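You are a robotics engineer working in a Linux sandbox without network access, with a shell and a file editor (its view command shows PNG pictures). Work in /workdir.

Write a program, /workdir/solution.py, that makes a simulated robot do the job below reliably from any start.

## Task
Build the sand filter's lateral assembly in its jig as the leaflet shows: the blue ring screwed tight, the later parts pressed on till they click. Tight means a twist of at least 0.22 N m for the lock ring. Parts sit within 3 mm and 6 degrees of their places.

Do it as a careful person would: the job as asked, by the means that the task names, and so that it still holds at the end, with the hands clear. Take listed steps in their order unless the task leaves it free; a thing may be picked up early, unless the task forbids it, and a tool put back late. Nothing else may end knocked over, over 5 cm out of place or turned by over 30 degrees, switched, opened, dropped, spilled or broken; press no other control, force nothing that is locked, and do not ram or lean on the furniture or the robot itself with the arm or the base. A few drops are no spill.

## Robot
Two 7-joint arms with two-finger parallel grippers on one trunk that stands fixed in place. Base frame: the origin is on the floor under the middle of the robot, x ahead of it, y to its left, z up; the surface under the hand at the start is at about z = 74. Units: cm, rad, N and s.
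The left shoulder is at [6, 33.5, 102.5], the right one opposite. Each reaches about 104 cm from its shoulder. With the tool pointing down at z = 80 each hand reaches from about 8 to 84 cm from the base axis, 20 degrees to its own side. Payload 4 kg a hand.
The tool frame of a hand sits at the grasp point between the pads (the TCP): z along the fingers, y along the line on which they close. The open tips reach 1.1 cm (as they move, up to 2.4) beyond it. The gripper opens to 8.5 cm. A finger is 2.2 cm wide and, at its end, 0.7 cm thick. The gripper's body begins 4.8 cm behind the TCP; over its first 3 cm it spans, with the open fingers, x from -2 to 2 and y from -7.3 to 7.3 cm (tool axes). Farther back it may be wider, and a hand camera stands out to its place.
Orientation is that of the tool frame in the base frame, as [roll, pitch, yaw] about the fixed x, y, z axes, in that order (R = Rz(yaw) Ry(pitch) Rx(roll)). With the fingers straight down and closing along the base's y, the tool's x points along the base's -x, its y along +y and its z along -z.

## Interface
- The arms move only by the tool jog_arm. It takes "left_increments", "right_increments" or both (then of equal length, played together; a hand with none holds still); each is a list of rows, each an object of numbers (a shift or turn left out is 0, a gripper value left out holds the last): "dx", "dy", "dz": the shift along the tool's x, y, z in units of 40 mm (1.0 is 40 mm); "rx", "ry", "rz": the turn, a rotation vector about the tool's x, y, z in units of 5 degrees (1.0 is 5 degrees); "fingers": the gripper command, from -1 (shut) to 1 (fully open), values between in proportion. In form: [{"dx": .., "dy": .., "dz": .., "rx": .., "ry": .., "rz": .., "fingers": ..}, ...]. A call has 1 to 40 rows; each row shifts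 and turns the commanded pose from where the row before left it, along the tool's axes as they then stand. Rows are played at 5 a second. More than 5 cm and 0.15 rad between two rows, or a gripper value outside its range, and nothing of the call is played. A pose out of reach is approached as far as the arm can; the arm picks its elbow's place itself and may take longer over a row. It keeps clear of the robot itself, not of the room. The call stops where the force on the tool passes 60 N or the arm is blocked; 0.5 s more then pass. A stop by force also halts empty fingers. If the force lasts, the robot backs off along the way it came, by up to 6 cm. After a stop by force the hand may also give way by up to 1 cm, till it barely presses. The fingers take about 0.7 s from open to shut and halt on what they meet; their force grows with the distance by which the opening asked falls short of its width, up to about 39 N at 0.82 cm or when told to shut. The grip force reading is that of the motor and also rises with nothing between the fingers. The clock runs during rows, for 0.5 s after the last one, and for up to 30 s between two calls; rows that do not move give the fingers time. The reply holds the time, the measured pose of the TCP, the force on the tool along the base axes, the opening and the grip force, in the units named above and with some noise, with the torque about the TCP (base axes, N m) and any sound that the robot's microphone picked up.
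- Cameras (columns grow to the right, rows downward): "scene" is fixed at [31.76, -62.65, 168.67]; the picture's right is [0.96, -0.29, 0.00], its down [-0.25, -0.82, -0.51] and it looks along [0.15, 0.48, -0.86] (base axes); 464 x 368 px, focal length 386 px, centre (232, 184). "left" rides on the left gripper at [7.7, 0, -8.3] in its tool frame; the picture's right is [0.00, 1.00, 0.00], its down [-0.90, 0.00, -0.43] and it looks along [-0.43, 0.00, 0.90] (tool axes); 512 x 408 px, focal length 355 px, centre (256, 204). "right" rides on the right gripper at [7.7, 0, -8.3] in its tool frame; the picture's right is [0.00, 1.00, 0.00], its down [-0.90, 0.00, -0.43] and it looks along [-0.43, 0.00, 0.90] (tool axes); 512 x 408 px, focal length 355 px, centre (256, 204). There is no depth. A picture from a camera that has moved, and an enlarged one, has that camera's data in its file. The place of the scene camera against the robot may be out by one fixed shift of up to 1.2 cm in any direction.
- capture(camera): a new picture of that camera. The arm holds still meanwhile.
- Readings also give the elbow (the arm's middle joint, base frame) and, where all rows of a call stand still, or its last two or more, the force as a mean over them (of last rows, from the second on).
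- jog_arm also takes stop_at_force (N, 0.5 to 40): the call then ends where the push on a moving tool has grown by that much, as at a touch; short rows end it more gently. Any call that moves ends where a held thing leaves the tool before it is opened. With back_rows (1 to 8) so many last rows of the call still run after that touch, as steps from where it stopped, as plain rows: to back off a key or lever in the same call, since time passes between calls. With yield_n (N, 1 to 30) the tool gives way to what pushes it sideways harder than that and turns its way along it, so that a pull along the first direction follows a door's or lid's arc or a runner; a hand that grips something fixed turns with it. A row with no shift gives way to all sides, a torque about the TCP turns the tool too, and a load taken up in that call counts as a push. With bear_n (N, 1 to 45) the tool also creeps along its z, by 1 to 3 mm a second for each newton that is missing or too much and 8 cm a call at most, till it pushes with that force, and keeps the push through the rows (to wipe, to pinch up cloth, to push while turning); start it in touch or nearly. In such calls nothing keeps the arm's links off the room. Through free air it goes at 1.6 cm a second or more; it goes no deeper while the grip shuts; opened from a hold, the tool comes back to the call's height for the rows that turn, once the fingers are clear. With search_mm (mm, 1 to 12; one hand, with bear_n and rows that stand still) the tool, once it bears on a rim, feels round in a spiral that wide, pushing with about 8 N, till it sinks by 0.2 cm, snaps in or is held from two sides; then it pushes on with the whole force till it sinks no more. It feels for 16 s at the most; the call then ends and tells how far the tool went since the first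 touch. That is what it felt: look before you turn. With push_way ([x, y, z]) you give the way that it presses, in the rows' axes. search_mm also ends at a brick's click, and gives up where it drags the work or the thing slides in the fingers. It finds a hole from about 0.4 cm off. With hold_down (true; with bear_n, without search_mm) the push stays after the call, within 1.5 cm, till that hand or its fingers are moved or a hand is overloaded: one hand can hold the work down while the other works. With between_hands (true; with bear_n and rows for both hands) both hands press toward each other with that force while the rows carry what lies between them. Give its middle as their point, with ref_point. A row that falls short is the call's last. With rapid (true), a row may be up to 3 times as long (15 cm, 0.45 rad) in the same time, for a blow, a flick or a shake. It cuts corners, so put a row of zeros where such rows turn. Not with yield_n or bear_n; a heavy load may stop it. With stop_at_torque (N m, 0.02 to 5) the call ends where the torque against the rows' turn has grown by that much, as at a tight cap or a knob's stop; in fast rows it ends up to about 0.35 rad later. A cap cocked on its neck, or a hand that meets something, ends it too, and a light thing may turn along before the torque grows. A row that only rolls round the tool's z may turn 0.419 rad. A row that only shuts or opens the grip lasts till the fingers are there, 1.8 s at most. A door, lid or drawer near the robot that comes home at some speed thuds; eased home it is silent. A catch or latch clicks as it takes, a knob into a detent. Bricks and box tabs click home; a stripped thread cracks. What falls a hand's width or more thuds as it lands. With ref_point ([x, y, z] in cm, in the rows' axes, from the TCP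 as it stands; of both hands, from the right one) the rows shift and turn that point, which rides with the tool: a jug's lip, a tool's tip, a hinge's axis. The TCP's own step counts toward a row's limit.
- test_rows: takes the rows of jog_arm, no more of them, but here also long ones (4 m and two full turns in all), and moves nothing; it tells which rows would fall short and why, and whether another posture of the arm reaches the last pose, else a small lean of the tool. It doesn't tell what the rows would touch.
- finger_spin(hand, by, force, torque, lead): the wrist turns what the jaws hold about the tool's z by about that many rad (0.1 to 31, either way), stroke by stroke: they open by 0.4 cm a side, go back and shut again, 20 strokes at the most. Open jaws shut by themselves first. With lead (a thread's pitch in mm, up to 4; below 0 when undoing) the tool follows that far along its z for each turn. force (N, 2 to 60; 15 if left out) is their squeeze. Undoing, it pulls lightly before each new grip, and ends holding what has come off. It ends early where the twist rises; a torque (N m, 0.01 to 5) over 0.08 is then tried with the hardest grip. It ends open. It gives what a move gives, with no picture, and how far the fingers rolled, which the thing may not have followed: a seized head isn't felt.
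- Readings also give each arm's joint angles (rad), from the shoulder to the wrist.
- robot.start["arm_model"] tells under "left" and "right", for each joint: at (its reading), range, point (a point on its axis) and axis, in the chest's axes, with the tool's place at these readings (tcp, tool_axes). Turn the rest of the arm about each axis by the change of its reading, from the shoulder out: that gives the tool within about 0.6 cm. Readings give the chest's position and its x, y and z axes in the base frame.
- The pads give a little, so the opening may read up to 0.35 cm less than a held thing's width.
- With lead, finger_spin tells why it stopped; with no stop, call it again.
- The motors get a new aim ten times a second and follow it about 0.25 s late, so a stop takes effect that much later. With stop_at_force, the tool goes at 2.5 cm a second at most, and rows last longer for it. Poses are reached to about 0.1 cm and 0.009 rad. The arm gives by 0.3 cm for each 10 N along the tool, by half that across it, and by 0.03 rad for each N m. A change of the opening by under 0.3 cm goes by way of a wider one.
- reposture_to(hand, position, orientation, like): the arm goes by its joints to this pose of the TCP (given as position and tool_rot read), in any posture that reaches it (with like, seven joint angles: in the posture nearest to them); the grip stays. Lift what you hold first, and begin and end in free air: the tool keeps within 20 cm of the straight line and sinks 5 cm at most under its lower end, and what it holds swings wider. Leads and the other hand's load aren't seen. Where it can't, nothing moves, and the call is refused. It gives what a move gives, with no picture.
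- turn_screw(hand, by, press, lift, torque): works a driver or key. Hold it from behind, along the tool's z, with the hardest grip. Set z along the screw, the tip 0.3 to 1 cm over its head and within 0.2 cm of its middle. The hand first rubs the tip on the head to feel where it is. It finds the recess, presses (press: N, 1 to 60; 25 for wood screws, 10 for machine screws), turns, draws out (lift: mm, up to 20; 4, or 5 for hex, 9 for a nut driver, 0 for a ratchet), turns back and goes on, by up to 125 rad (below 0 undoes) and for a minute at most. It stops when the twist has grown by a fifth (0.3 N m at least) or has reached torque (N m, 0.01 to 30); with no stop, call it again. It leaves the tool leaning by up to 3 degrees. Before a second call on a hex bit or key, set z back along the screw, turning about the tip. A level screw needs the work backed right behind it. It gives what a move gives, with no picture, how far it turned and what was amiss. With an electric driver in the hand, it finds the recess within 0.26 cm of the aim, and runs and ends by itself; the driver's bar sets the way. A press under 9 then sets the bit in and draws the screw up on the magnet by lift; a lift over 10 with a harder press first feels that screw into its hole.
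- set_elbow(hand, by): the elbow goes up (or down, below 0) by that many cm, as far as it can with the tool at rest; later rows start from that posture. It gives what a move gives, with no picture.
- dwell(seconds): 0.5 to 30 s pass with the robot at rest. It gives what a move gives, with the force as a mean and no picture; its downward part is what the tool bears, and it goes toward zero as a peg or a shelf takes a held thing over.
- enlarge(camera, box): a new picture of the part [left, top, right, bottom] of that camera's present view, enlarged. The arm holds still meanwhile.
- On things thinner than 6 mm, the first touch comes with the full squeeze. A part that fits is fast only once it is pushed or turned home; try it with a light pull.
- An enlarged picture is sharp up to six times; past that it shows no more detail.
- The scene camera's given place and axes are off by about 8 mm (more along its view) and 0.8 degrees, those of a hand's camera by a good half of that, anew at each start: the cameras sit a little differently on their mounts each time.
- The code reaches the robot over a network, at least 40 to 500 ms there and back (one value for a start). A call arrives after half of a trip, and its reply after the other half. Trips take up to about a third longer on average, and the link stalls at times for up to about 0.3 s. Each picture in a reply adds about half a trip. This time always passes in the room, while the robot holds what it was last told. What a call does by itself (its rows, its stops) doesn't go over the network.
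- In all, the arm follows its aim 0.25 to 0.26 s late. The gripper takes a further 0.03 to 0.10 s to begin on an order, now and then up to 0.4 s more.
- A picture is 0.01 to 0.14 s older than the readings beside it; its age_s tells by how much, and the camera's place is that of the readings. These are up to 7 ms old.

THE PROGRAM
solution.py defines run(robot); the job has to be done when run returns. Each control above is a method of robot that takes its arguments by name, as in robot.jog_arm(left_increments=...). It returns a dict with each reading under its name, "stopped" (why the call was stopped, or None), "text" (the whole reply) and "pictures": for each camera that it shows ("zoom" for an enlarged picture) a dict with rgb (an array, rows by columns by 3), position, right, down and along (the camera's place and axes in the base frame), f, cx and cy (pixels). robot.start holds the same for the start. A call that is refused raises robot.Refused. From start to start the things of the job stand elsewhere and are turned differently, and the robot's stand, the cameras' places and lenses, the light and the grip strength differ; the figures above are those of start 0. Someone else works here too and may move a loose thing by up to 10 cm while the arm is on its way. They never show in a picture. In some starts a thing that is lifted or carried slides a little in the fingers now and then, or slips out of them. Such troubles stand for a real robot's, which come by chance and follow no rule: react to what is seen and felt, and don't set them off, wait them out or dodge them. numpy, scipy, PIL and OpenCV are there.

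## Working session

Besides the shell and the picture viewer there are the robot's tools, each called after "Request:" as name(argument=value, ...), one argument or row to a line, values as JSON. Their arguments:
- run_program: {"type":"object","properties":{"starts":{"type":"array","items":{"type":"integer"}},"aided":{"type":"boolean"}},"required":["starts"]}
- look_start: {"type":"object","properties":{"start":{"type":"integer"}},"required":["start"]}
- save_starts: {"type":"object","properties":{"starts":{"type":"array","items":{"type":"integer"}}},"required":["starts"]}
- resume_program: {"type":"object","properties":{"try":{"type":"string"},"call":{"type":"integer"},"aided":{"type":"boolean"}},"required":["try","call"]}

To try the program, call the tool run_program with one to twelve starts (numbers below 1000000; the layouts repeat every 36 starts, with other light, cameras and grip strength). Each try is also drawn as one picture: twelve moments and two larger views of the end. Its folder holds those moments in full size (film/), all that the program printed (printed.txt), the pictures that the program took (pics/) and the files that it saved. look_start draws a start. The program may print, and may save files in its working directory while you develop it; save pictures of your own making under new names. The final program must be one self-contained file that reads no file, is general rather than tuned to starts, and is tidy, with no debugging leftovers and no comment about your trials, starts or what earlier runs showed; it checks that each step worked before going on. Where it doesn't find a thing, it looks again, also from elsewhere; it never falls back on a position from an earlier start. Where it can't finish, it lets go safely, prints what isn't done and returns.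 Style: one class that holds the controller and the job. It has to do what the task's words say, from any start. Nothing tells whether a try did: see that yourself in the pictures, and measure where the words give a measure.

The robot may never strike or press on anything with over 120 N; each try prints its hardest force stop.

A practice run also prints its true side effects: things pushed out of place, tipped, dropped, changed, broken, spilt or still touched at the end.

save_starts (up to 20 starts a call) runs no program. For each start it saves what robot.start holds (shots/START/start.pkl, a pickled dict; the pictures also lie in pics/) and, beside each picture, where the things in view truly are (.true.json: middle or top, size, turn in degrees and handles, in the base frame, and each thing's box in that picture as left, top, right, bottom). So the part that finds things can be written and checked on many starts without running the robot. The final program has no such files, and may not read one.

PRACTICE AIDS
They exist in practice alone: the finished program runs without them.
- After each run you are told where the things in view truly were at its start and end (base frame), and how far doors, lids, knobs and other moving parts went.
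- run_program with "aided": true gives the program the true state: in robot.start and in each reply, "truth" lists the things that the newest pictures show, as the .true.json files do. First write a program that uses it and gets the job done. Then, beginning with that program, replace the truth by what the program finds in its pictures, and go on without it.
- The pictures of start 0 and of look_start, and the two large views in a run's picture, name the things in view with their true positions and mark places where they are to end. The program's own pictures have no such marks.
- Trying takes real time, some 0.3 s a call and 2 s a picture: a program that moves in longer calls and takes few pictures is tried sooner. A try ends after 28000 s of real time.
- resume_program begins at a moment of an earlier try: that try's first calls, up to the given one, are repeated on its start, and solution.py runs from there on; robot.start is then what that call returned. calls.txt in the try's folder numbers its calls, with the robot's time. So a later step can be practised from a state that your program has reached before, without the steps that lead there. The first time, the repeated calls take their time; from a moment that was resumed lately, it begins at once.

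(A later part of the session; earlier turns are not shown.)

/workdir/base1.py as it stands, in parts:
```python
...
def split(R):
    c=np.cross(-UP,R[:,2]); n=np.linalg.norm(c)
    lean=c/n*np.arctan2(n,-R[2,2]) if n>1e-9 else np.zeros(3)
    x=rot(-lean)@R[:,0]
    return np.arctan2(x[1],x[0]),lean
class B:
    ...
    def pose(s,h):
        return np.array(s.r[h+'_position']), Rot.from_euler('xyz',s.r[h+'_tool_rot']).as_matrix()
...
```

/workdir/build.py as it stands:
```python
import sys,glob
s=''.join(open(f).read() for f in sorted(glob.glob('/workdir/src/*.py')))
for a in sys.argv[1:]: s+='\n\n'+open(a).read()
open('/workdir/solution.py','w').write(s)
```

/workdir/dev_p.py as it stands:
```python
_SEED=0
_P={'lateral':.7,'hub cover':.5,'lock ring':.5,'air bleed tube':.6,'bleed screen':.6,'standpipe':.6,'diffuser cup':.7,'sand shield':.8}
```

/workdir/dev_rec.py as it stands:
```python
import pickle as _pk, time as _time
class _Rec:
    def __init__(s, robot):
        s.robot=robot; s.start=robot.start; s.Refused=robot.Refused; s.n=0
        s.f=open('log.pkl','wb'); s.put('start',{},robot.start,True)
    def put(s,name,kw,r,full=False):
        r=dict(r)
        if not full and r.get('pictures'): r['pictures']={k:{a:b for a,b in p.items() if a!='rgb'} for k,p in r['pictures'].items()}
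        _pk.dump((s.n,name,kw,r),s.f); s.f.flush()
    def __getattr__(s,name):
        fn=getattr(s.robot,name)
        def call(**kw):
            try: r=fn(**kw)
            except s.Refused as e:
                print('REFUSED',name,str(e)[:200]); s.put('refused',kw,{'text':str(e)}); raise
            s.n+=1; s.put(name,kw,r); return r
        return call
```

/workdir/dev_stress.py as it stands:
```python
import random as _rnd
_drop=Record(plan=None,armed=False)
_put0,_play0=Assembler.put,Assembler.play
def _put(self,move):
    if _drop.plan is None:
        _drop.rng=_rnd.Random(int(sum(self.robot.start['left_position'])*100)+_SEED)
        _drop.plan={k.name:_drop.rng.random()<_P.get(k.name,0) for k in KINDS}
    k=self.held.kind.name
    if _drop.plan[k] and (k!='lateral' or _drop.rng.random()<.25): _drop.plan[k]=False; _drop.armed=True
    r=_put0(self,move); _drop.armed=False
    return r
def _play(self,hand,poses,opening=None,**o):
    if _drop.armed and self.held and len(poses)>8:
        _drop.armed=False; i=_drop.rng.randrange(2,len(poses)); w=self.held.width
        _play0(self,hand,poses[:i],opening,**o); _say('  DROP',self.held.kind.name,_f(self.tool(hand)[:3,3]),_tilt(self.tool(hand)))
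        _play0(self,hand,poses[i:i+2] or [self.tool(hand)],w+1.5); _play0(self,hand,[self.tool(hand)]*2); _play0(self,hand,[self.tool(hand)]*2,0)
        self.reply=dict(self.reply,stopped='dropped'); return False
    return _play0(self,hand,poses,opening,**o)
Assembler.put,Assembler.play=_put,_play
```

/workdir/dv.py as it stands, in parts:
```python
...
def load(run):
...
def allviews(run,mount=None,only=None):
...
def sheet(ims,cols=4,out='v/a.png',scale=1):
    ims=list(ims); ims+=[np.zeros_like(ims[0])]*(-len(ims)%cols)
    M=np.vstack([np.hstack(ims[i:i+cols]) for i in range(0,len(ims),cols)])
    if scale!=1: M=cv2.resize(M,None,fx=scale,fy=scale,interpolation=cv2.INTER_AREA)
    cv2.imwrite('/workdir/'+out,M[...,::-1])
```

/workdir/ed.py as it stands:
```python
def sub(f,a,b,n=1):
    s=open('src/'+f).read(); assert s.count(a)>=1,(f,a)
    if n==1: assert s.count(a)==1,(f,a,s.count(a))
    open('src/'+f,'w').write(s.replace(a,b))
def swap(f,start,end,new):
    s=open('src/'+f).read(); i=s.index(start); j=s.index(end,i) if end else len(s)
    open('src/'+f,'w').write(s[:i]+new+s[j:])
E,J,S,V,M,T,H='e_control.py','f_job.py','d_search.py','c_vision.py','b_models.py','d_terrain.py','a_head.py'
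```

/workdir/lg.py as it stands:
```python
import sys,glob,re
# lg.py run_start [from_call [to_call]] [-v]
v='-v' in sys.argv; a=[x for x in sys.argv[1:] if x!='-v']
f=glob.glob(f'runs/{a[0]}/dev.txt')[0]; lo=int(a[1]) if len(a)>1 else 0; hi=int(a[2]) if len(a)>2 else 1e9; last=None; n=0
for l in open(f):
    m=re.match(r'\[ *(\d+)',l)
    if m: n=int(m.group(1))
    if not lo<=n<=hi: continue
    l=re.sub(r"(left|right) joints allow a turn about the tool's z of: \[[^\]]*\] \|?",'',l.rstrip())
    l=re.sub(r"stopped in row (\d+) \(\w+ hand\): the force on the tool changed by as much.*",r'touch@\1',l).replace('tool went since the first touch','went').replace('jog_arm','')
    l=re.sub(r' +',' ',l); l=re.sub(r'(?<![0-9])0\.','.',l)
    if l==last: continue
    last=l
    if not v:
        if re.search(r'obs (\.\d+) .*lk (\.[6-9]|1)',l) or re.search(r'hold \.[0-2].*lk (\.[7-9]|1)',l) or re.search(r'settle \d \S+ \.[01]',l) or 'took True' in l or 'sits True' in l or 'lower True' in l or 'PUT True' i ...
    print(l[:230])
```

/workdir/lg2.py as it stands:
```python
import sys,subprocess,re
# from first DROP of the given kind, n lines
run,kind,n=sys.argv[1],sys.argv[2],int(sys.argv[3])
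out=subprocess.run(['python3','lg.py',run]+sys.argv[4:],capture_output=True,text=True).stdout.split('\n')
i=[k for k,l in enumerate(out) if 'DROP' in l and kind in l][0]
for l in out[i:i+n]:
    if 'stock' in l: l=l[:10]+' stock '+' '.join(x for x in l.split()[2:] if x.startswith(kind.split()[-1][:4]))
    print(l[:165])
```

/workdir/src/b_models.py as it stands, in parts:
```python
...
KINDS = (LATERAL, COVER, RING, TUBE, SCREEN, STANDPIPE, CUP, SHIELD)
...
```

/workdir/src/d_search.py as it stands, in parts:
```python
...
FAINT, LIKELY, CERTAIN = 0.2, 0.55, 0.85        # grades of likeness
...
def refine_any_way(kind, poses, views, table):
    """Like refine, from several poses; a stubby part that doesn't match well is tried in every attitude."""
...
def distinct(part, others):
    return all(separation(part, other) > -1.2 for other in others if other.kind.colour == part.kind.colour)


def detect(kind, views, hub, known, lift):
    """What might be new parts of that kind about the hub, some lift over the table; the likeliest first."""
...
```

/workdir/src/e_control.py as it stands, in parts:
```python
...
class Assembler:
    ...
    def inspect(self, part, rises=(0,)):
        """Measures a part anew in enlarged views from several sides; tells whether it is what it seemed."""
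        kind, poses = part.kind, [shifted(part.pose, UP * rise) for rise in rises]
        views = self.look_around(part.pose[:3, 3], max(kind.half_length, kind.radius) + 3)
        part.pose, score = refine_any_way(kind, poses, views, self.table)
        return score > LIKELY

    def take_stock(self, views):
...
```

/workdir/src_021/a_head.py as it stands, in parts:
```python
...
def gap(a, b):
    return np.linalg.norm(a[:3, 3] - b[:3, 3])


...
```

```bash
cd /workdir && cat > e5.py <<'EOF'
from ed import *
sub(E,"""        part.pose, score = refine_any_way(kind, poses, views, self.table)
        return score > LIKELY
""","""        part.pose, score = refine_any_way(kind, poses, views, self.table)
        return score > LIKELY and gap(part.pose, self.hub) > 0.9        # the bare hub resembles its cover
""")
EOF
python3 e5.py; ls runs | tail -30; cat > t33.py <<'EOF'
# replay initial surveys: scores of true parts and of best false leads
from dv import *
import re
KEY={'lateral':'slotted','hub cover':'cover','lock ring':'lock ring','air bleed tube':'bleed tube','bleed screen':'screen','standpipe':'standpipe','diffuser cup':'cup','sand shield':'shield'}
for run in sys.argv[1:]:
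    d,L=load(run); cal=pickle.load(open(d+'/cal.pkl','rb')); hub=cal['hub']['left']
    caps=[n for n,name,kw,r in L[1:] if name=='capture'][:8]
    v=allviews(run,cal['mount'],caps); T=[t for x in v for t in x.truth or []]
    known=[]; out=[]
    for kind in reversed(KINDS):
        n=0
        for p in detect(kind,v,hub,known,0):
            tt=[t for t in T if KEY[kind.name] in t['name'] and 'board' not in t['name']]
            e=min([np.linalg.norm(p.pose[:3,3]-t['centre']) for t in tt] or [99])
            if n<len(kind.seats) and distinct(p,known):
                if e<1: known.append(p); n+=1
                if e>0.25 or p.score<0.87: out.append(f'{kind.name.split()[-1]} s{p.score:.2f} e{e:.2f}')
        if n<len(kind.seats): out.append(f'MISSING {kind.name} {len(kind.seats)-n}')
    print(run,'; '.join(out),flush=True)
EOF
time python3 t33.py 021_start5 021_start7 021_start9 021_start13 021_start18 021_start19 022_start36 022_start37 022_start38 022_start40
```

```text
019_start16
019_start3
019_start4
019_start5
019_start6
019_start7
019_start8
019_start9
020_start1
020_start13
020_start18
020_start19
020_start5
020_start6
020_start7
020_start9
021_start13
021_start18
021_start19
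021_start5
021_start7
021_start9
022_start36
022_start37
022_start38
022_start39
022_start40
022_start42
022_start44
022_start46
021_start5 cup s0.72 e0.06; screen s0.71 e0.08; tube s0.74 e0.10
021_start7 cup s0.81 e0.11; screen s0.84 e0.15; tube s0.60 e0.22; cover s0.86 e0.13; lateral s0.91 e0.25
021_start9 cup s0.65 e0.07; screen s0.76 e0.12; tube s0.73 e0.17; cover s0.83 e0.04; lateral s0.98 e0.27
021_start13 cup s0.74 e0.22; standpipe s0.73 e0.23; screen s0.69 e0.09; tube s0.62 e0.14; cover s0.84 e0.12; lateral s0.95 e0.37; lateral s0.88 e0.30
021_start18 shield s0.85 e0.17; cup s0.64 e0.07; standpipe s0.75 e0.10; screen s0.77 e0.18; tube s0.60 e0.18; lateral s0.96 e0.30; lateral s0.85 e0.09
021_start19 cup s0.74 e0.20; standpipe s0.80 e0.10; screen s0.80 e0.10; tube s0.73 e0.21
022_start36 cup s0.42 e0.27; standpipe s0.81 e0.07; screen s0.79 e0.10; tube s0.59 e0.15; cover s0.82 e0.05; lateral s0.97 e0.31; lateral s0.96 e0.54
022_start37 shield s0.82 e0.12; cup s0.41 e0.20; standpipe s0.68 e0.13; screen s0.81 e0.10; tube s0.64 e0.25; cover s0.83 e0.10; lateral s0.83 e0.14
022_start38 shield s0.78 e0.12; cup s0.73 e0.50; standpipe s0.80 e0.04; screen s0.73 e0.28; tube s0.59 e0.53; ring s0.85 e0.09; cover s0.75 e0.06; lateral s0.87 e0.08; lateral s0.87 e0.18; lateral s0.80 e0.15
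022_start40 shield s0.79 e0.11; cup s0.57 e0.38; standpipe s0.86 e0.09; screen s0.81 e0.10; tube s0.60 e0.20; cover s0.87 e0.11
real	5m17.658s
user	4m59.577s
sys	0m1.662s
```

```bash
cd /workdir && python3 build.py dev_rec.py dev_log.py dev_p.py dev_stress.py && python3 t11.py 2>&1 | tail -3
```

```text
standpipe right True True 41 41 [4.497 0.145] 0.7 0.4
diffuser cup right True True 43 20 [4.497 0.145] 0.4 0.3
sand shield left True True 22 23 [4.497 0.145] 0.4 0.4
```

Request:
run_program(
  starts=[36,37,38,40,42,44],
  aided=true,
)

```text
start 36: the program ran to its end; ended at 1000 s after 374 calls; force stops 0; side effects: none; picture: runs/023_start36/film.png
truly, at the start (base frame, cm): slotted lateral middle [36.8, 36.1, 75.2], turned 98.0 degrees; slotted lateral middle [30.4, -5.5, 75.2], turned -83.0 degrees; slotted lateral middle [35.0, 11.3, 75.2], turned 176.0 degrees; slotted lateral middle [49.7, 34.8, 75.2], turned -164.0 degrees; slotted lateral middle [36.3, -31.0, 76.1], turned -90.0 degrees; slotted lateral middle [36.3, -20.7, 75.2], turned 170.0 degrees; slotted lateral middle [69.0, -16.0, 75.2], turned -116.0 degrees; slotted lateral middle [38.8, -44.3, 75.2], turned -109.0 degrees; hub cover middle [64.3, 20.6, 74.9], turned -49.0 degrees; lock ring middle [68.2, -3.5, 74.8], turned -27.0 degrees; standpipe middle [50.5, -25.9, 84.4], turned 6.0 degrees; air bleed tube middle [63.8, -28.5, 82.0], turned -58.0 degrees; bleed screen middle [46.4, -42.2, 75.3], turned 30.0 degrees; diffuser cup middle [56.2, -44.2, 76.5], turned 174.0 degrees; sand shield middle [69.4, 40.1, 75.4], turned -133.0 degrees; filter hub middle [49.5, -5.5, 78.5], turned -90.0 degrees
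truly, at the end (base frame, cm): slotted lateral middle [53.3, 3.5, 77.1], turned 66.0 degrees; slotted lateral middle [58.4, -1.8, 77.1], turned 22.0 degrees; slotted lateral middle [45.7, 3.5, 77.1], turned 113.0 degrees; slotted lateral middle [40.5, -1.8, 77.1], turned 157.0 degrees; slotted lateral middle [45.9, -14.4, 77.1], turned -113.0 degrees; slotted lateral middle [40.6, -9.1, 77.1], turned -159.0 degrees; slotted lateral middle [58.4, -9.2, 77.1], turned -24.0 degrees; slotted lateral middle [53.3, -14.4, 77.1], turned -66.0 degrees; hub cover middle [49.6, -5.5, 79.7], turned -89.0 degrees; lock ring middle [49.5, -5.5, 81.4], turned -58.0 degrees; standpipe middle [50.5, -25.9, 84.4], turned 6.0 degrees; air bleed tube middle [54.7, -11.9, 77.9], turned -85.0 degrees; bleed screen middle [46.4, -42.2, 75.3], turned 30.0 degrees; diffuser cup middle [56.2, -44.2, 76.5], turned 174.0 degrees; sand shield middle [69.4, 40.1, 75.4], turned -133.0 degrees; twin comparator block middle [45.5, 60.5, 78.0], turned -86.0 degrees
Not done: air bleed tube, bleed screen, standpipe, diffuser cup, sand shield
clock 1000.4 calls 374

start 37: the program ran to its end; ended at 1211 s after 525 calls; force stops 0; side effects: none; picture: runs/023_start37/film.png
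truly, at the start (base frame, cm): slotted lateral middle [36.6, 4.0, 75.2], turned -77.0 degrees; slotted lateral middle [41.1, 28.8, 76.1], turned -3.0 degrees; slotted lateral middle [40.1, 19.3, 75.2], turned -155.0 degrees; slotted lateral middle [64.8, 46.1, 75.2], turned -80.0 degrees; slotted lateral middle [46.4, -33.8, 75.2], turned -139.0 degrees; slotted lateral middle [42.3, -13.2, 75.8], turned 31.0 degrees; slotted lateral middle [71.8, -7.9, 75.2], turned -29.0 degrees; slotted lateral middle [55.7, -21.0, 76.1], turned -90.0 degrees; hub cover middle [68.9, 28.8, 74.9], turned -51.0 degrees; lock ring middle [51.1, 43.9, 74.8], turned 137.0 degrees; standpipe middle [66.6, -32.6, 83.5], turned 92.0 degrees; air bleed tube middle [68.7, -18.2, 82.0], turned -93.0 degrees; bleed screen middle [73.2, -32.8, 75.3], turned -75.0 degrees; diffuser cup middle [58.8, -35.1, 76.5], turned -13.0 degrees; sand shield middle [41.2, 45.4, 75.4], turned -53.0 degrees; lateral board middle [48.5, -21.0, 74.6], turned -90.0 degrees
truly, at the end (base frame, cm): slotted lateral middle [63.4, 0.7, 77.1], turned -24.0 degrees; slotted lateral middle [63.5, 8.2, 77.1], turned 22.0 degrees; slotted lateral middle [45.5, 8.2, 77.1], turned 158.0 degrees; slotted lateral middle [45.6, 0.8, 77.1], turned -157.0 degrees; slotted lateral middle [50.8, -4.4, 77.1], turned -113.0 degrees; slotted lateral middle [58.3, 13.4, 77.1], turned 66.0 degrees; slotted lateral middle [50.7, 13.4, 77.1], turned 113.0 degrees; slotted lateral middle [58.2, -4.5, 77.1], turned -68.0 degrees; hub cover middle [54.4, 4.5, 79.7], turned -89.0 degrees; lock ring middle [54.5, 4.5, 81.4], turned -7.0 degrees; standpipe middle [54.5, 4.5, 87.7], turned 128.0 degrees; air bleed tube middle [50.8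, 4.5, 83.4], turned -67.0 degrees; bleed screen middle [50.8, 4.5, 90.2], turned -13.0 degrees; diffuser cup middle [54.5, 4.5, 97.7], turned 30.0 degrees; sand shield middle [54.5, 4.5, 101.0], turned -98.0 degrees; teal stopper middle [42.5, 61.0, 75.1], turned -90.0 degrees
The assembly is complete.
clock 1210.6 calls 525

start 38: the program ran to its end; ended at 1400 s after 501 calls; force stops 0; side effects: none; picture: runs/023_start38/film.png
truly, at the start (base frame, cm): slotted lateral middle [51.9, 38.2, 75.2], turned 33.0 degrees; slotted lateral middle [50.4, 19.4, 76.1], turned 95.0 degrees; slotted lateral middle [42.1, 12.0, 75.2], turned 109.0 degrees; slotted lateral middle [76.6, 32.4, 75.2], turned 103.0 degrees; slotted lateral middle [46.9, -46.1, 75.2], turned -8.0 degrees; slotted lateral middle [57.2, -26.1, 76.1], turned 177.0 degrees; slotted lateral middle [77.3, -13.2, 75.2], turned 32.0 degrees; slotted lateral middle [53.6, -45.1, 75.3], turned -43.0 degrees; hub cover middle [73.9, 18.2, 74.9], turned -80.0 degrees; lock ring middle [67.3, 32.4, 74.8], turned -82.0 degrees; standpipe middle [59.7, -16.0, 84.7], turned -90.0 degrees; air bleed tube middle [73.6, -29.5, 82.0], turned -101.0 degrees; bleed screen middle [66.1, -49.5, 75.3], turned 17.0 degrees; diffuser cup middle [74.3, -47.6, 76.5], turned -45.0 degrees; sand shield middle [67.5, 41.3, 75.4], turned 55.0 degrees; lateral board middle [52.8, 19.7, 74.6], turned -85.0 degrees
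truly, at the end (base frame, cm): slotted lateral middle [50.6, -9.2, 77.1], turned -158.0 degrees; slotted lateral middle [63.2, 3.5, 77.1], turned 67.0 degrees; slotted lateral middle [50.5, -1.9, 77.1], turned 158.0 degrees; slotted lateral middle [68.4, -1.7, 77.1], turned 24.0 degrees; slotted lateral middle [55.8, 3.5, 77.1], turned 112.0 degrees; slotted lateral middle [55.8, -14.4, 77.1], turned -114.0 degrees; slotted lateral middle [63.1, -14.5, 77.1], turned -69.0 degrees; slotted lateral middle [68.4, -9.2, 77.2], turned -23.0 degrees; hub cover middle [59.5, -5.6, 79.7], turned -90.0 degrees; lock ring middle [59.5, -5.5, 81.4], turned -130.0 degrees; standpipe middle [59.5, -5.5, 87.7], turned -136.0 degrees; air bleed tube middle [55.8, -5.6, 83.4], turned -97.0 degrees; bleed screen middle [55.8, -5.6, 90.2], turned 23.0 degrees; diffuser cup middle [59.5, -5.5, 97.7], turned 34.0 degrees; sand shield middle [59.5, -5.5, 101.0], turned 19.0 degrees; red stopper middle [47.5, 57.5, 75.1], turned -90.0 degrees
The assembly is complete.
clock 1400.1 calls 501

start 40: the program ran to its end; ended at 1575 s after 513 calls; force stops 0; side effects: none; picture: runs/023_start40/film.png
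truly, at the start (base frame, cm): slotted lateral middle [28.4, 32.0, 76.1], turned 55.0 degrees; slotted lateral middle [35.1, 26.9, 76.1], turned 96.0 degrees; slotted lateral middle [36.4, 18.5, 75.2], turned -4.0 degrees; slotted lateral middle [44.8, 25.2, 76.1], turned -79.0 degrees; slotted lateral middle [28.9, -15.0, 75.6], turned 92.0 degrees; slotted lateral middle [61.0, -14.4, 75.2], turned 13.0 degrees; slotted lateral middle [66.0, -31.6, 75.2], turned -74.0 degrees; slotted lateral middle [46.7, -24.2, 76.1], turned -85.0 degrees; hub cover middle [59.0, 26.3, 74.9], turned -48.0 degrees; lock ring middle [53.3, 40.7, 74.8], turned -34.0 degrees; standpipe middle [55.2, 2.2, 84.7], turned -32.0 degrees; air bleed tube middle [55.7, -23.8, 82.0], turned -85.0 degrees; bleed screen middle [46.1, -35.8, 75.3], turned -96.0 degrees; diffuser cup middle [35.9, -38.9, 76.5], turned -165.0 degrees; sand shield middle [42.5, 45.7, 75.4], turned 125.0 degrees; filter hub middle [44.5, -0.5, 78.5], turned -90.0 degrees
truly, at the end (base frame, cm): slotted lateral middle [53.4, 3.1, 77.1], turned 21.0 degrees; slotted lateral middle [35.5, -4.2, 77.1], turned -157.0 degrees; slotted lateral middle [53.5, -4.3, 77.1], turned -24.0 degrees; slotted lateral middle [40.9, -9.4, 77.1], turned -112.0 degrees; slotted lateral middle [35.6, 3.3, 77.1], turned 156.0 degrees; slotted lateral middle [40.8, 8.5, 77.1], turned 112.0 degrees; slotted lateral middle [48.4, -9.3, 77.1], turned -67.0 degrees; slotted lateral middle [48.3, 8.4, 77.1], turned 66.0 degrees; hub cover middle [44.5, -0.5, 79.7], turned -88.0 degrees; lock ring middle [44.5, -0.5, 81.4], turned -97.0 degrees; standpipe middle [44.5, -0.5, 87.7], turned -33.0 degrees; air bleed tube middle [40.8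, -0.5, 83.4], turned -48.0 degrees; bleed screen middle [40.8, -0.5, 90.2], turned 53.0 degrees; diffuser cup middle [44.5, -0.5, 97.7], turned -118.0 degrees; sand shield middle [44.5, -0.5, 101.0], turned 71.0 degrees; sample tube middle [40.5, 55.0, 77.8], turned -90.0 degrees
The assembly is complete.
clock 1574.6 calls 513

start 42: the program ran to its end; ended at 1941 s after 836 calls; force stops 0; side effects: none; picture: runs/023_start42/film.png
truly, at the start (base frame, cm): slotted lateral middle [41.3, 25.0, 76.1], turned 90.0 degrees; slotted lateral middle [50.3, 16.9, 75.2], turned -1.0 degrees; slotted lateral middle [68.8, 14.0, 75.2], turned 133.0 degrees; slotted lateral middle [39.8, 35.4, 75.2], turned 169.0 degrees; slotted lateral middle [35.8, -17.7, 75.2], turned 86.0 degrees; slotted lateral middle [36.8, 10.5, 75.2], turned 75.0 degrees; slotted lateral middle [47.6, -39.7, 75.2], turned -88.0 degrees; slotted lateral middle [70.9, -14.2, 75.2], turned 78.0 degrees; hub cover middle [68.4, 29.4, 74.9], turned -169.0 degrees; lock ring middle [43.5, 43.9, 74.8], turned 15.0 degrees; standpipe middle [74.9, -33.3, 83.5], turned 28.0 degrees; air bleed tube middle [64.0, -28.7, 82.0], turned -86.0 degrees; bleed screen middle [39.3, -39.8, 75.3], turned -23.0 degrees; diffuser cup middle [53.8, -38.8, 76.5], turned 94.0 degrees; sand shield middle [59.5, 45.6, 75.4], turned 131.0 degrees; lateral board middle [48.5, 25.0, 74.6], turned -90.0 degrees
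truly, at the end (base frame, cm): slotted lateral middle [58.1, 8.6, 77.1], turned 69.0 degrees; slotted lateral middle [50.7, -9.3, 77.1], turned -113.0 degrees; slotted lateral middle [63.4, 3.1, 77.1], turned 22.0 degrees; slotted lateral middle [45.6, -4.1, 77.1], turned -157.0 degrees; slotted lateral middle [50.7, 8.6, 77.1], turned 113.0 degrees; slotted lateral middle [45.5, 3.3, 77.1], turned 157.0 degrees; slotted lateral middle [58.1, -9.3, 77.1], turned -67.0 degrees; slotted lateral middle [63.4, -4.2, 77.1], turned -23.0 degrees; hub cover middle [54.4, -0.5, 79.7], turned -90.0 degrees; lock ring middle [54.5, -0.5, 81.4], turned -45.0 degrees; standpipe middle [79.3, -28.8, 75.8], turned -73.0 degrees; air bleed tube middle [50.8, -0.5, 83.4], turned -48.0 degrees; bleed screen middle [80.0, -23.5, 74.8], turned 15.0 degrees; diffuser cup middle [60.7, -42.7, 76.5], turned 90.0 degrees; sand shield middle [59.5, 45.6, 75.4], turned 131.0 degrees; teal stopper middle [42.5, 56.0, 75.1], turned -90.0 degrees
Not done: bleed screen, standpipe, diffuser cup, sand shield
clock 1941.1 calls 836

start 44: the program ran to its end; ended at 2161 s after 781 calls; force stops 0; side effects: none; picture: runs/023_start44/film.png
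truly, at the start (base frame, cm): slotted lateral middle [31.9, 26.0, 75.8], turned 71.0 degrees; slotted lateral middle [63.0, 56.3, 75.2], turned 14.0 degrees; slotted lateral middle [44.4, 34.8, 76.1], turned 90.0 degrees; slotted lateral middle [49.0, 33.6, 76.1], turned -88.0 degrees; slotted lateral middle [44.4, -12.0, 76.1], turned -89.0 degrees; slotted lateral middle [31.9, -22.9, 75.2], turned 94.0 degrees; slotted lateral middle [49.2, -16.8, 76.1], turned -90.0 degrees; slotted lateral middle [54.0, -16.9, 76.1], turned -90.0 degrees; hub cover middle [61.0, 36.1, 74.9], turned 19.0 degrees; lock ring middle [36.1, 53.0, 74.8], turned 64.0 degrees; standpipe middle [61.6, -6.9, 78.0], turned 172.0 degrees; air bleed tube middle [71.4, -11.8, 82.0], turned -111.0 degrees; bleed screen middle [61.8, -8.9, 75.3], turned 126.0 degrees; diffuser cup middle [56.5, -29.3, 76.5], turned 0.0 degrees; sand shield middle [46.2, 52.3, 75.4], turned 21.0 degrees; lateral board middle [42.0, 34.8, 74.6], turned -90.0 degrees
truly, at the end (base frame, cm): slotted lateral middle [45.8, 18.5, 77.1], turned 113.0 degrees; slotted lateral middle [58.5, 13.2, 77.1], turned 22.0 degrees; slotted lateral middle [58.4, 6.0, 77.2], turned -21.0 degrees; slotted lateral middle [53.2, 0.7, 77.1], turned -68.0 degrees; slotted lateral middle [45.7, 0.7, 77.1], turned -113.0 degrees; slotted lateral middle [40.6, 13.3, 77.1], turned 157.0 degrees; slotted lateral middle [40.6, 5.9, 77.1], turned -158.0 degrees; slotted lateral middle [53.2, 18.6, 77.1], turned 69.0 degrees; hub cover middle [49.4, 9.4, 79.7], turned -90.0 degrees; lock ring middle [49.5, 9.5, 81.4], turned -75.0 degrees; standpipe middle [49.5, 9.5, 87.7], turned -140.0 degrees; air bleed tube middle [45.8, 9.5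, 83.4], turned -83.0 degrees; bleed screen middle [45.8, 9.5, 90.2], turned 98.0 degrees; diffuser cup middle [54.9, -37.0, 76.5], turned -23.0 degrees; sand shield middle [46.2, 52.3, 75.4], turned 21.0 degrees; sample tube middle [45.5, 65.0, 77.8], turned -90.0 degrees
Not done: diffuser cup, sand shield
clock 2160.5 calls 781
```

```bash
cd /workdir; python3 lg2.py 023_start36 tube 45; echo; grep -c DROP runs/023_*/dev.txt; grep DROP runs/023_*/dev.txt | cut -c1-90
```

```text
[302 820] DROP air bleed tube (55.98,-15.63,93.40) 0
[305 824] TRAVEL SHORT (51.93,-10.83,94.05) (45.81,-5.47,94.67) [.658, .569, .353, 1.454, -.215, 1.152, 1.038]
[305 824] FIND_AGAIN air bleed tube (51.91,-10.88,88.00)
[317 845] inspect air bleed tube True was .71 (57.09,-12.10,76.96) (.92,-.08,-.39) lk .69 .61 .61 err(2.39,-.20,-.94)
[317 845]  stock tube(57,-12,77.0)
[317 845] PUT False
[317 845] TAKE standpipe right (50.49,-25.88,84.42) cost 57.3 tilt 0/0 -> (-9.30,30.69,5.00)
[321 860] UNTANGLE [1.293, .052, 1.241, 1.377, -.084, 1.45, .108]
[325 867] inspect standpipe True was .80 (50.50,-25.87,84.45) (-.00,-.00,1.00) lk .78 .65 err(-.00,.03,.05)
[325 867] took False w 8.53
[325 867] TAKE standpipe right (50.50,-25.87,84.45) cost 57.3 tilt 0/0 -> (-9.30,30.69,5.00)
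[331 883] inspect standpipe True was .80 (50.50,-25.88,84.45) (-.00,-.00,1.00) lk .80 .73 err(.00,.02,.05)
[331 883] took False w 8.53
[331 883] TAKE standpipe right (50.50,-25.88,84.45) cost 57.3 tilt 0/0 -> (-9.30,30.69,5.00)
[337 899] inspect standpipe True was .80 (50.51,-25.87,84.41) (-.00,-.00,1.00) lk .79 .72 err(.01,.03,.01)
[337 899] took False w 8.53
[337 899] TAKE standpipe right (50.51,-25.87,84.41) cost 57.3 tilt 0/0 -> (-9.30,30.69,5.00)
[343 915] inspect standpipe True was .80 (50.51,-25.89,84.44) (-.00,.00,1.00) lk .80 .72 err(.01,.01,.04)
[343 915] took False w 8.53
[343 915] TAKE standpipe right (50.51,-25.89,84.44) cost 57.3 tilt 0/0 -> (-9.30,30.69,5.00)
[349 931] inspect standpipe True was .80 (50.52,-25.88,84.49) (-.00,-.00,1.00) lk .75 .67 err(.02,.02,.09)
[349 931] took False w 8.53
[349 931] TAKE standpipe right (50.52,-25.88,84.49) cost 57.3 tilt 0/0 -> (-9.30,30.69,5.00)
[355 946] inspect standpipe True was .80 (50.51,-25.89,84.44) (-.00,.00,1.00) lk .78 .74 err(.01,.01,.04)
[355 946] took False w 8.53
[355 946] TAKE standpipe right (50.51,-25.89,84.44) cost 57.3 tilt 0/0 -> (-9.30,30.69,5.00)
[361 963] inspect standpipe True was .80 (50.50,-25.88,84.48) (-.00,.00,1.00) lk .80 .70 err(-.00,.02,.08)
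[361 963] took False w 8.53
[361 963] TAKE standpipe right (50.50,-25.88,84.48) cost 57.3 tilt 0/0 -> (-9.30,30.69,5.00)
[367 978] inspect standpipe True was .80 (50.49,-25.88,84.40) (-.00,-.00,1.00) lk .83 .74 err(-.01,.02,.00)
[367 978] took False w 8.53
[367 978] TAKE standpipe right (50.49,-25.88,84.40) cost 57.3 tilt 0/0 -> (-9.30,30.69,5.00)
[373 994] inspect standpipe True was .80 (50.50,-25.89,84.50) (-.00,-.00,1.00) lk .78 .69 err(.00,.01,.10)
[373 994] took False w 8.53


runs/023_start36/dev.txt:1
runs/023_start37/dev.txt:3
runs/023_start38/dev.txt:6
runs/023_start40/dev.txt:4
runs/023_start42/dev.txt:3
runs/023_start44/dev.txt:5
runs/023_start36/dev.txt:[302  820]   DROP air bleed tube (55.98,-15.63,93.40) 0
runs/023_start37/dev.txt:[296  684]   DROP lock ring (56.39,17.41,82.91) 0
runs/023_start37/dev.txt:[355  902]   DROP air bleed tube (56.52,-0.82,96.96) 1
runs/023_start37/dev.txt:[493 1151]   DROP sand shield (48.58,34.25,83.20) 0
runs/023_start38/dev.txt:[204  580]   DROP standpipe (61.83,-19.48,98.93) 0
runs/023_start38/dev.txt:[299  826]   DROP hub cover (59.06,-5.78,87.15) 10
runs/023_start38/dev.txt:[322  905]   DROP lock ring (59.38,-5.56,86.81) 0
runs/023_start38/dev.txt:[378 1123]   DROP bleed screen (65.83,-49.43,82.62) 10
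runs/023_start38/dev.txt:[395 1162]   DROP diffuser cup (74.14,-47.62,84.72) 10
runs/023_start38/dev.txt:[470 1336]   DROP sand shield (68.42,29.22,83.18) 9
runs/023_start40/dev.txt:[197  626]   DROP standpipe (55.21,2.18,98.87) 0
runs/023_start40/dev.txt:[276  839]   DROP hub cover (44.38,-0.53,86.90) 1
runs/023_start40/dev.txt:[347 1133]   DROP bleed screen (45.61,-9.94,84.88) 9
runs/023_start40/dev.txt:[467 1457]   DROP diffuser cup (44.58,-10.48,99.88) 9
runs/023_start42/dev.txt:[129  388]   DROP lateral (58.01,8.54,87.40) 0
runs/023_start42/dev.txt:[386 1093]   DROP bleed screen (51.03,-0.16,95.31) 10
runs/023_start42/dev.txt:[810 1873]   DROP standpipe (71.04,-41.81,97.34) 10
runs/023_start44/dev.txt:[172  473]   DROP lateral (46.42,2.48,84.64) 15
runs/023_start44/dev.txt:[275  740]   DROP hub cover (57.45,23.34,83.78) 0
runs/023_start44/dev.txt:[331  883]   DROP lock ring (50.35,23.51,83.77) 9
runs/023_start44/dev.txt:[518 1421]   DROP bleed screen (55.75,0.11,83.99) 10
runs/023_start44/dev.txt:[663 1783]   DROP diffuser cup (56.45,-29.28,84.54) 0
```

```bash
cd /workdir && python3 lg2.py 023_start44 cup 50
```

```text
[663 1783] DROP diffuser cup (56.45,-29.28,84.54) 0
[666 1787] TRAVEL SHORT (57.29,-21.01,84.72) (49.41,9.46,104.80) [.405, .717, .304, 1.51, -.25, .951, .101]
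[666 1787] FIND_AGAIN diffuser cup (57.38,-20.99,82.11)
[678 1812] inspect diffuser cup False was .47 (27.63,3.80,78.51) (-.94,-.06,.32) lk .01 .01 .01 err(-27.27,40.80,2.01)
[684 1832] inspect diffuser cup True was .34 (54.81,-36.97,76.49) (-.01,-.00,-1.00) lk .88 .88 .47 err(-.09,.03,-.01)
[684 1832] stock cup(55,-37,76.5)
[684 1832] PUT False
[684 1832] TAKE diffuser cup right (54.81,-36.97,76.49) cost 34.7 tilt 60/30 -> (2.95,39.81,-1.72)
[695 1877] inspect diffuser cup True was .34 (54.79,-36.98,76.46) (-.00,-.00,-1.00) lk .88 .07 err(-.11,.02,-.04)
[695 1877] took False w 8.51
[695 1877] TAKE diffuser cup right (54.79,-36.98,76.46) cost 40.3 tilt 60/30 -> (2.95,39.81,-1.72)
[706 1917] inspect diffuser cup True was .34 (54.80,-36.99,76.50) (-.00,-.00,-1.00) lk .86 .07 err(-.10,.01,-.00)
[706 1917] took False w 8.5
[706 1917] TAKE diffuser cup left (54.80,-36.99,76.50) cost 41.2 tilt 60/30 -> (2.95,39.81,-1.72)
[707 1929] UNTANGLE [1.342, -.531, 2.059, 1.52, -.138, 1.588, -1.215]
[715 1954] ~ the left forearm leant on something, up to 50 N | hardest press of base, trunk or arm so far: 50 N | stops so far: 1 | stopped in row 2 (left hand): the
[715 1955] settle 3 .65 .86
[716 1955] ~ the left forearm leant on something, up to 12 N | hardest press of base, trunk or arm so far: 50 N | stops so far: 1 | touch@11
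[725 1986] inspect diffuser cup True was .34 (54.81,-36.98,76.50) (-.00,-.00,-1.00) lk .87 .07 err(-.09,.02,.00)
[725 1986] took False w 8.53
[725 1986] TAKE diffuser cup right (54.81,-36.98,76.50) cost 46.7 tilt 60/30 -> (2.95,39.81,-1.72)
[730 2004] ~ hardest press of base, trunk or arm so far: 50 N | stops so far: 1 | touch@13
[737 2025] inspect diffuser cup True was .34 (54.79,-36.98,76.47) (-.00,-.00,-1.00) lk .89 .07 err(-.11,.02,-.03)
[737 2025] took False w 8.5
[737 2025] TAKE diffuser cup left (54.79,-36.98,76.47) cost 48.6 tilt 60/30 -> (2.95,39.81,-1.72)
[743 2052] ~ the left forearm leant on something, up to 49 N | hardest press of base, trunk or arm so far: 50 N | stops so far: 2 | stopped in row 3 (left hand): the
[744 2055] settle 3 .99 .69
[745 2055] ~ the left forearm leant on something, up to 23 N | hardest press of base, trunk or arm so far: 50 N | stops so far: 2 | touch@11
[754 2085] inspect diffuser cup True was .34 (54.81,-36.99,76.55) (-.00,-.00,-1.00) lk .86 .08 err(-.09,.01,.05)
[754 2085] took False w 8.53
[754 2085] TAKE diffuser cup right (54.81,-36.99,76.55) cost 50.7 tilt 60/30 -> (2.95,39.81,-1.72)
[760 2101] inspect diffuser cup True was .34 (54.79,-36.98,76.49) (-.00,-.00,-1.00) lk .88 .08 err(-.11,.02,-.01)
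[760 2101] took False w 8.5
[760 2101] TAKE diffuser cup right (54.79,-36.98,76.49) cost 51.5 tilt 60/30 -> (2.95,39.81,-1.72)
[766 2118] inspect diffuser cup True was .34 (54.80,-36.98,76.54) (-.00,-.00,-1.00) lk .85 .08 err(-.10,.02,.04)
[766 2118] took False w 8.5
[766 2118] TAKE diffuser cup right (54.80,-36.98,76.54) cost 51.4 tilt 60/30 -> (2.95,39.81,-1.72)
[772 2134] inspect diffuser cup True was .34 (54.79,-36.99,76.47) (-.00,-.00,-1.00) lk .89 .07 err(-.11,.01,-.03)
[772 2134] took False w 8.5
[772 2134] TAKE diffuser cup right (54.79,-36.99,76.47) cost 51.6 tilt 60/30 -> (2.95,39.81,-1.72)
[776 2146] UNTANGLE [1.204, -.117, 1.187, 1.74, .159, 1.049, -.122]
[780 2155] inspect diffuser cup True was .34 (54.80,-36.98,76.45) (-.00,-.00,-1.00) lk .88 .08 err(-.10,.02,-.05)
[780 2155] took False w 8.5
```

```bash
cd /workdir && python3 lg2.py 023_start42 screen 90
```

```text
[386 1093] DROP bleed screen (51.03,-.16,95.31) 10
[387 1093] ~ heard: thud
[389 1097] TRAVEL SHORT (51.15,-.29,95.37) (51.10,-.26,95.38) [.511, .822, -.279, .948, .188, 1.567, -.091]
[389 1097] FIND_AGAIN bleed screen (50.80,-.55,93.40)
[395 1107] stock scre(41,20,75.6)
[395 1107] PUT False
[395 1107] TAKE bleed screen right (41.23,19.94,75.62) cost 4.3 tilt 43/45 -> (3.70,.00,11.70)
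[406 1132] hold .4 (.63,.05,3.10) (-.69,-.02,-.73) lk .72 err(.00,-.12,.03)
[460 1214] lower False (-.24,-.06,.88)
[470 1223] hold .3 (.67,.14,3.06) (-.80,-.09,-.59) lk .80 err(.07,.01,-.02)
[512 1290] lower False (-.31,-.11,.83)
[516 1293] hold .49 (.79,.14,2.89) (-.82,-.09,-.57) lk .74 err(-.02,.20,.12)
[519 1296] hold .49 (.64,.01,3.17) (-.76,-.08,-.65) lk .73 err(.01,-.16,.01)
[566 1371] lower False (-.31,-.18,.77)
[567 1373] PUT False
[567 1373] PUT_AWAY
[574 1387] hold .55 (.71,.13,3.11) (-.77,-.02,-.64) lk .79 err(-.05,-.03,-.10)
[581 1397] lower False (-.01,.13,.01)
[584 1401] TAKE bleed screen right (71.40,-27.93,74.50) cost 16.5 tilt 28/60 -> (3.70,.00,11.70)
[637 1500] lower False (-.27,-.20,.88)
[679 1566] lower False (-.15,-.16,.88)
[718 1627] lower False (-.29,-.18,.91)
[719 1630] PUT False
[719 1630] PUT_AWAY
[724 1643] hold .33 (-.45,.06,2.69) (.88,-.00,-.47) lk .75 err(.03,-.23,-.14)
[727 1646] hold 1.47 (-1.07,.09,3.75) (.95,-.02,-.30) lk .82 err(.20,-.77,-1.14)
[731 1654] lower False (.62,.51,2.78)
[734 1658] obs None (72.11,-27.49,77.98) lk .28 err(-8.79,-1.39,3.18)
[734 1658] FIND_AGAIN bleed screen (72.11,-27.49,77.98)
[746 1683] inspect bleed screen True was .85 (80.85,-26.17,74.78) (-.55,.84,-.00) lk .92 .82 err(-.05,-.07,-.02)
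[746 1683] stock scre(81,-26,74.8)
[746 1683] PUT False
[746 1683] TAKE bleed screen right (80.85,-26.17,74.78) cost 30.2 tilt 49/45 -> (3.70,.00,11.70)
[750 1699] ~ hardest press of base, trunk or arm so far: 62 N | touch@12
[757 1718] inspect bleed screen True was .85 (80.85,-26.16,74.81) (-.55,.84,-.00) lk .95 .82 err(-.05,-.06,.01)
[757 1718] took False w 8.5
[757 1718] TAKE bleed screen right (80.85,-26.16,74.81) cost 30.6 tilt 49/45 -> (3.70,.00,11.70)
[761 1732] ~ hardest press of base, trunk or arm so far: 62 N | touch@13
[768 1750] inspect bleed screen True was .85 (80.85,-26.15,74.77) (-.55,.84,-.00) lk .90 .83 err(-.05,-.05,-.03)
[768 1750] took False w 8.51
[768 1750] TAKE bleed screen right (80.85,-26.15,74.77) cost 35.1 tilt 37/60 -> (3.70,.00,11.70)
[772 1765] ~ hardest press of base, trunk or arm so far: 62 N | touch@13
[779 1784] inspect bleed screen True was .85 (80.86,-26.14,74.74) (-.55,.84,.00) lk .94 .81 err(-.04,-.04,-.06)
[779 1784] took False w 8.52
[779 1784] TAKE bleed screen right (80.86,-26.14,74.74) cost 37.2 tilt 49/45 -> (3.70,.00,11.70)
[783 1798] ~ hardest press of base, trunk or arm so far: 62 N | touch@12
[790 1815] inspect bleed screen True was .85 (80.85,-26.16,74.80) (-.54,.84,.02) lk .95 .78 err(-.05,-.06,.00)
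[790 1815] took False w 8.53
[790 1815] TAKE bleed screen right (80.85,-26.16,74.80) cost 38.6 tilt 48/45 -> (3.70,.00,11.70)
[794 1831] ~ hardest press of base, trunk or arm so far: 62 N | touch@13
[801 1850] inspect bleed screen True was .85 (80.86,-26.15,74.79) (-.54,.84,.01) lk .90 .80 err(-.04,-.05,-.01)
[801 1850] took False w 8.52
[801 1850] TAKE standpipe right (74.82,-33.37,83.51) cost 40.1 tilt 10/10 -> (-16.96,41.26,4.98)
[810 1873] DROP standpipe (71.04,-41.81,97.34) 10
[813 1877] TRAVEL SHORT (71.12,-41.73,96.15) (71.07,-41.77,96.01) [.237, .887, .937, 1.009, -.74, 1.358, .384]
[813 1877] FIND_AGAIN standpipe (71.41,-41.78,86.06)
[817 1884] UNTANGLE [.895, .197, 1.255, 1.758, -.417, .75, .391]
[827 1907] inspect standpipe True was .84 (79.32,-28.81,75.77) (.97,.26,.02) lk .84 .61 err(.02,-.01,-.03)
[827 1907] stock scre(80,-24,74.7)
[827 1907] PUT False
[827 1907] TAKE bleed screen right (79.92,-23.64,74.71) cost 36.1 tilt 34/60 -> (3.70,.00,11.70)
[829 1920] obs None (79.92,-23.64,74.71) lk .53 err(-.08,-.14,-.09)
[829 1920] FIND_AGAIN bleed screen (79.92,-23.64,74.71)
[835 1934] stock scre(80,-24,74.9)
[835 1934] took False w 8.51
```

View /workdir/runs/023_start36/film.png

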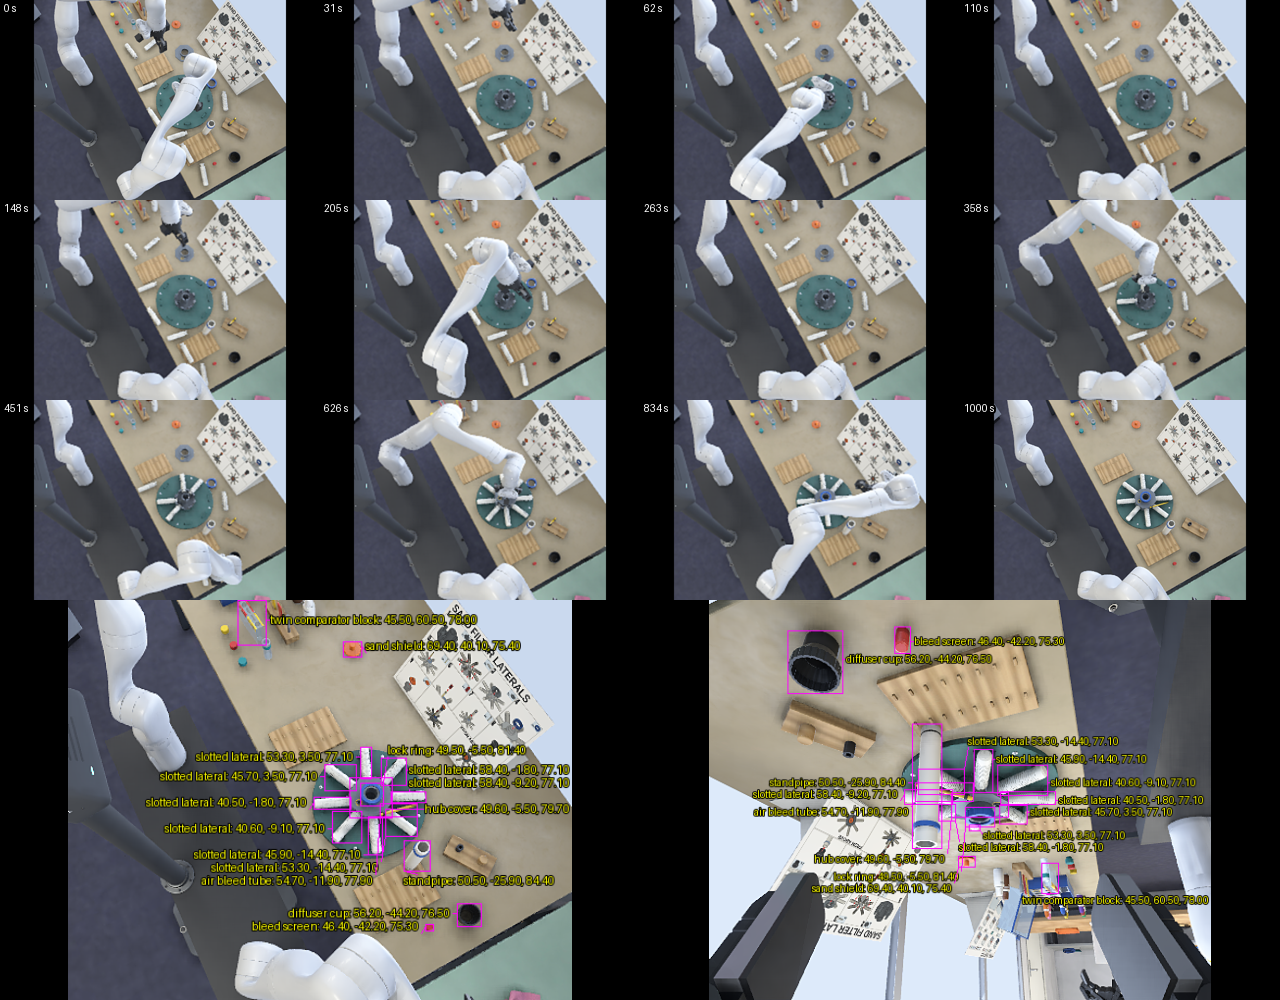

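```bash
cd /workdir && cat > t34.py <<'EOF'
from dv import *
def V(run,a,b):
    d,L=load(run); cal=pickle.load(open(d+'/cal.pkl','rb')); return allviews(run,cal['mount'],range(a,b+1)),cal['hub']['left']
v1,_=V('023_start42',396,410); v2,_=V('023_start36',311,317); v3,_=V('023_start44',685,690)
print([v.n for v in v1],[v.n for v in v2],[v.n for v in v3])
sheet([v.rgb for v in v1[:6]+v2[:3]+v3[:3]],4,scale=.7)
EOF
python3 t34.py; python3 lg.py 023_start44 684 696 -v
```

```text
[397, 401, 405, 406, 408, 409] [311, 313, 315, 317] [686]
[684 1832] inspect diffuser cup True was .34 (54.81,-36.97,76.49) (-.01,-.00,-1.00) lk .88 .88 .47 err(-.09,.03,-.01)
[684 1832] stock shie(46,52,75.4) cup(55,-37,76.5)
[684 1832] PUT False
[684 1832] TAKE diffuser cup right (54.81,-36.97,76.49) cost 34.7 tilt 60/30 -> (2.95,39.81,-1.72)
[686 1856] obs .13 (54.83,-36.94,76.53) lk .76 .76 err(-.07,.06,.03)
[687 1858] settle 1 .42 .07
[688 1858] ~ touch@11
[695 1877] inspect diffuser cup True was .34 (54.79,-36.98,76.46) (-.00,-.00,-1.00) lk .88 .07 err(-.11,.02,-.04)
[695 1877] took False w 8.51
[695 1877] TAKE diffuser cup right (54.79,-36.98,76.46) cost 40.3 tilt 60/30 -> (2.95,39.81,-1.72)
```

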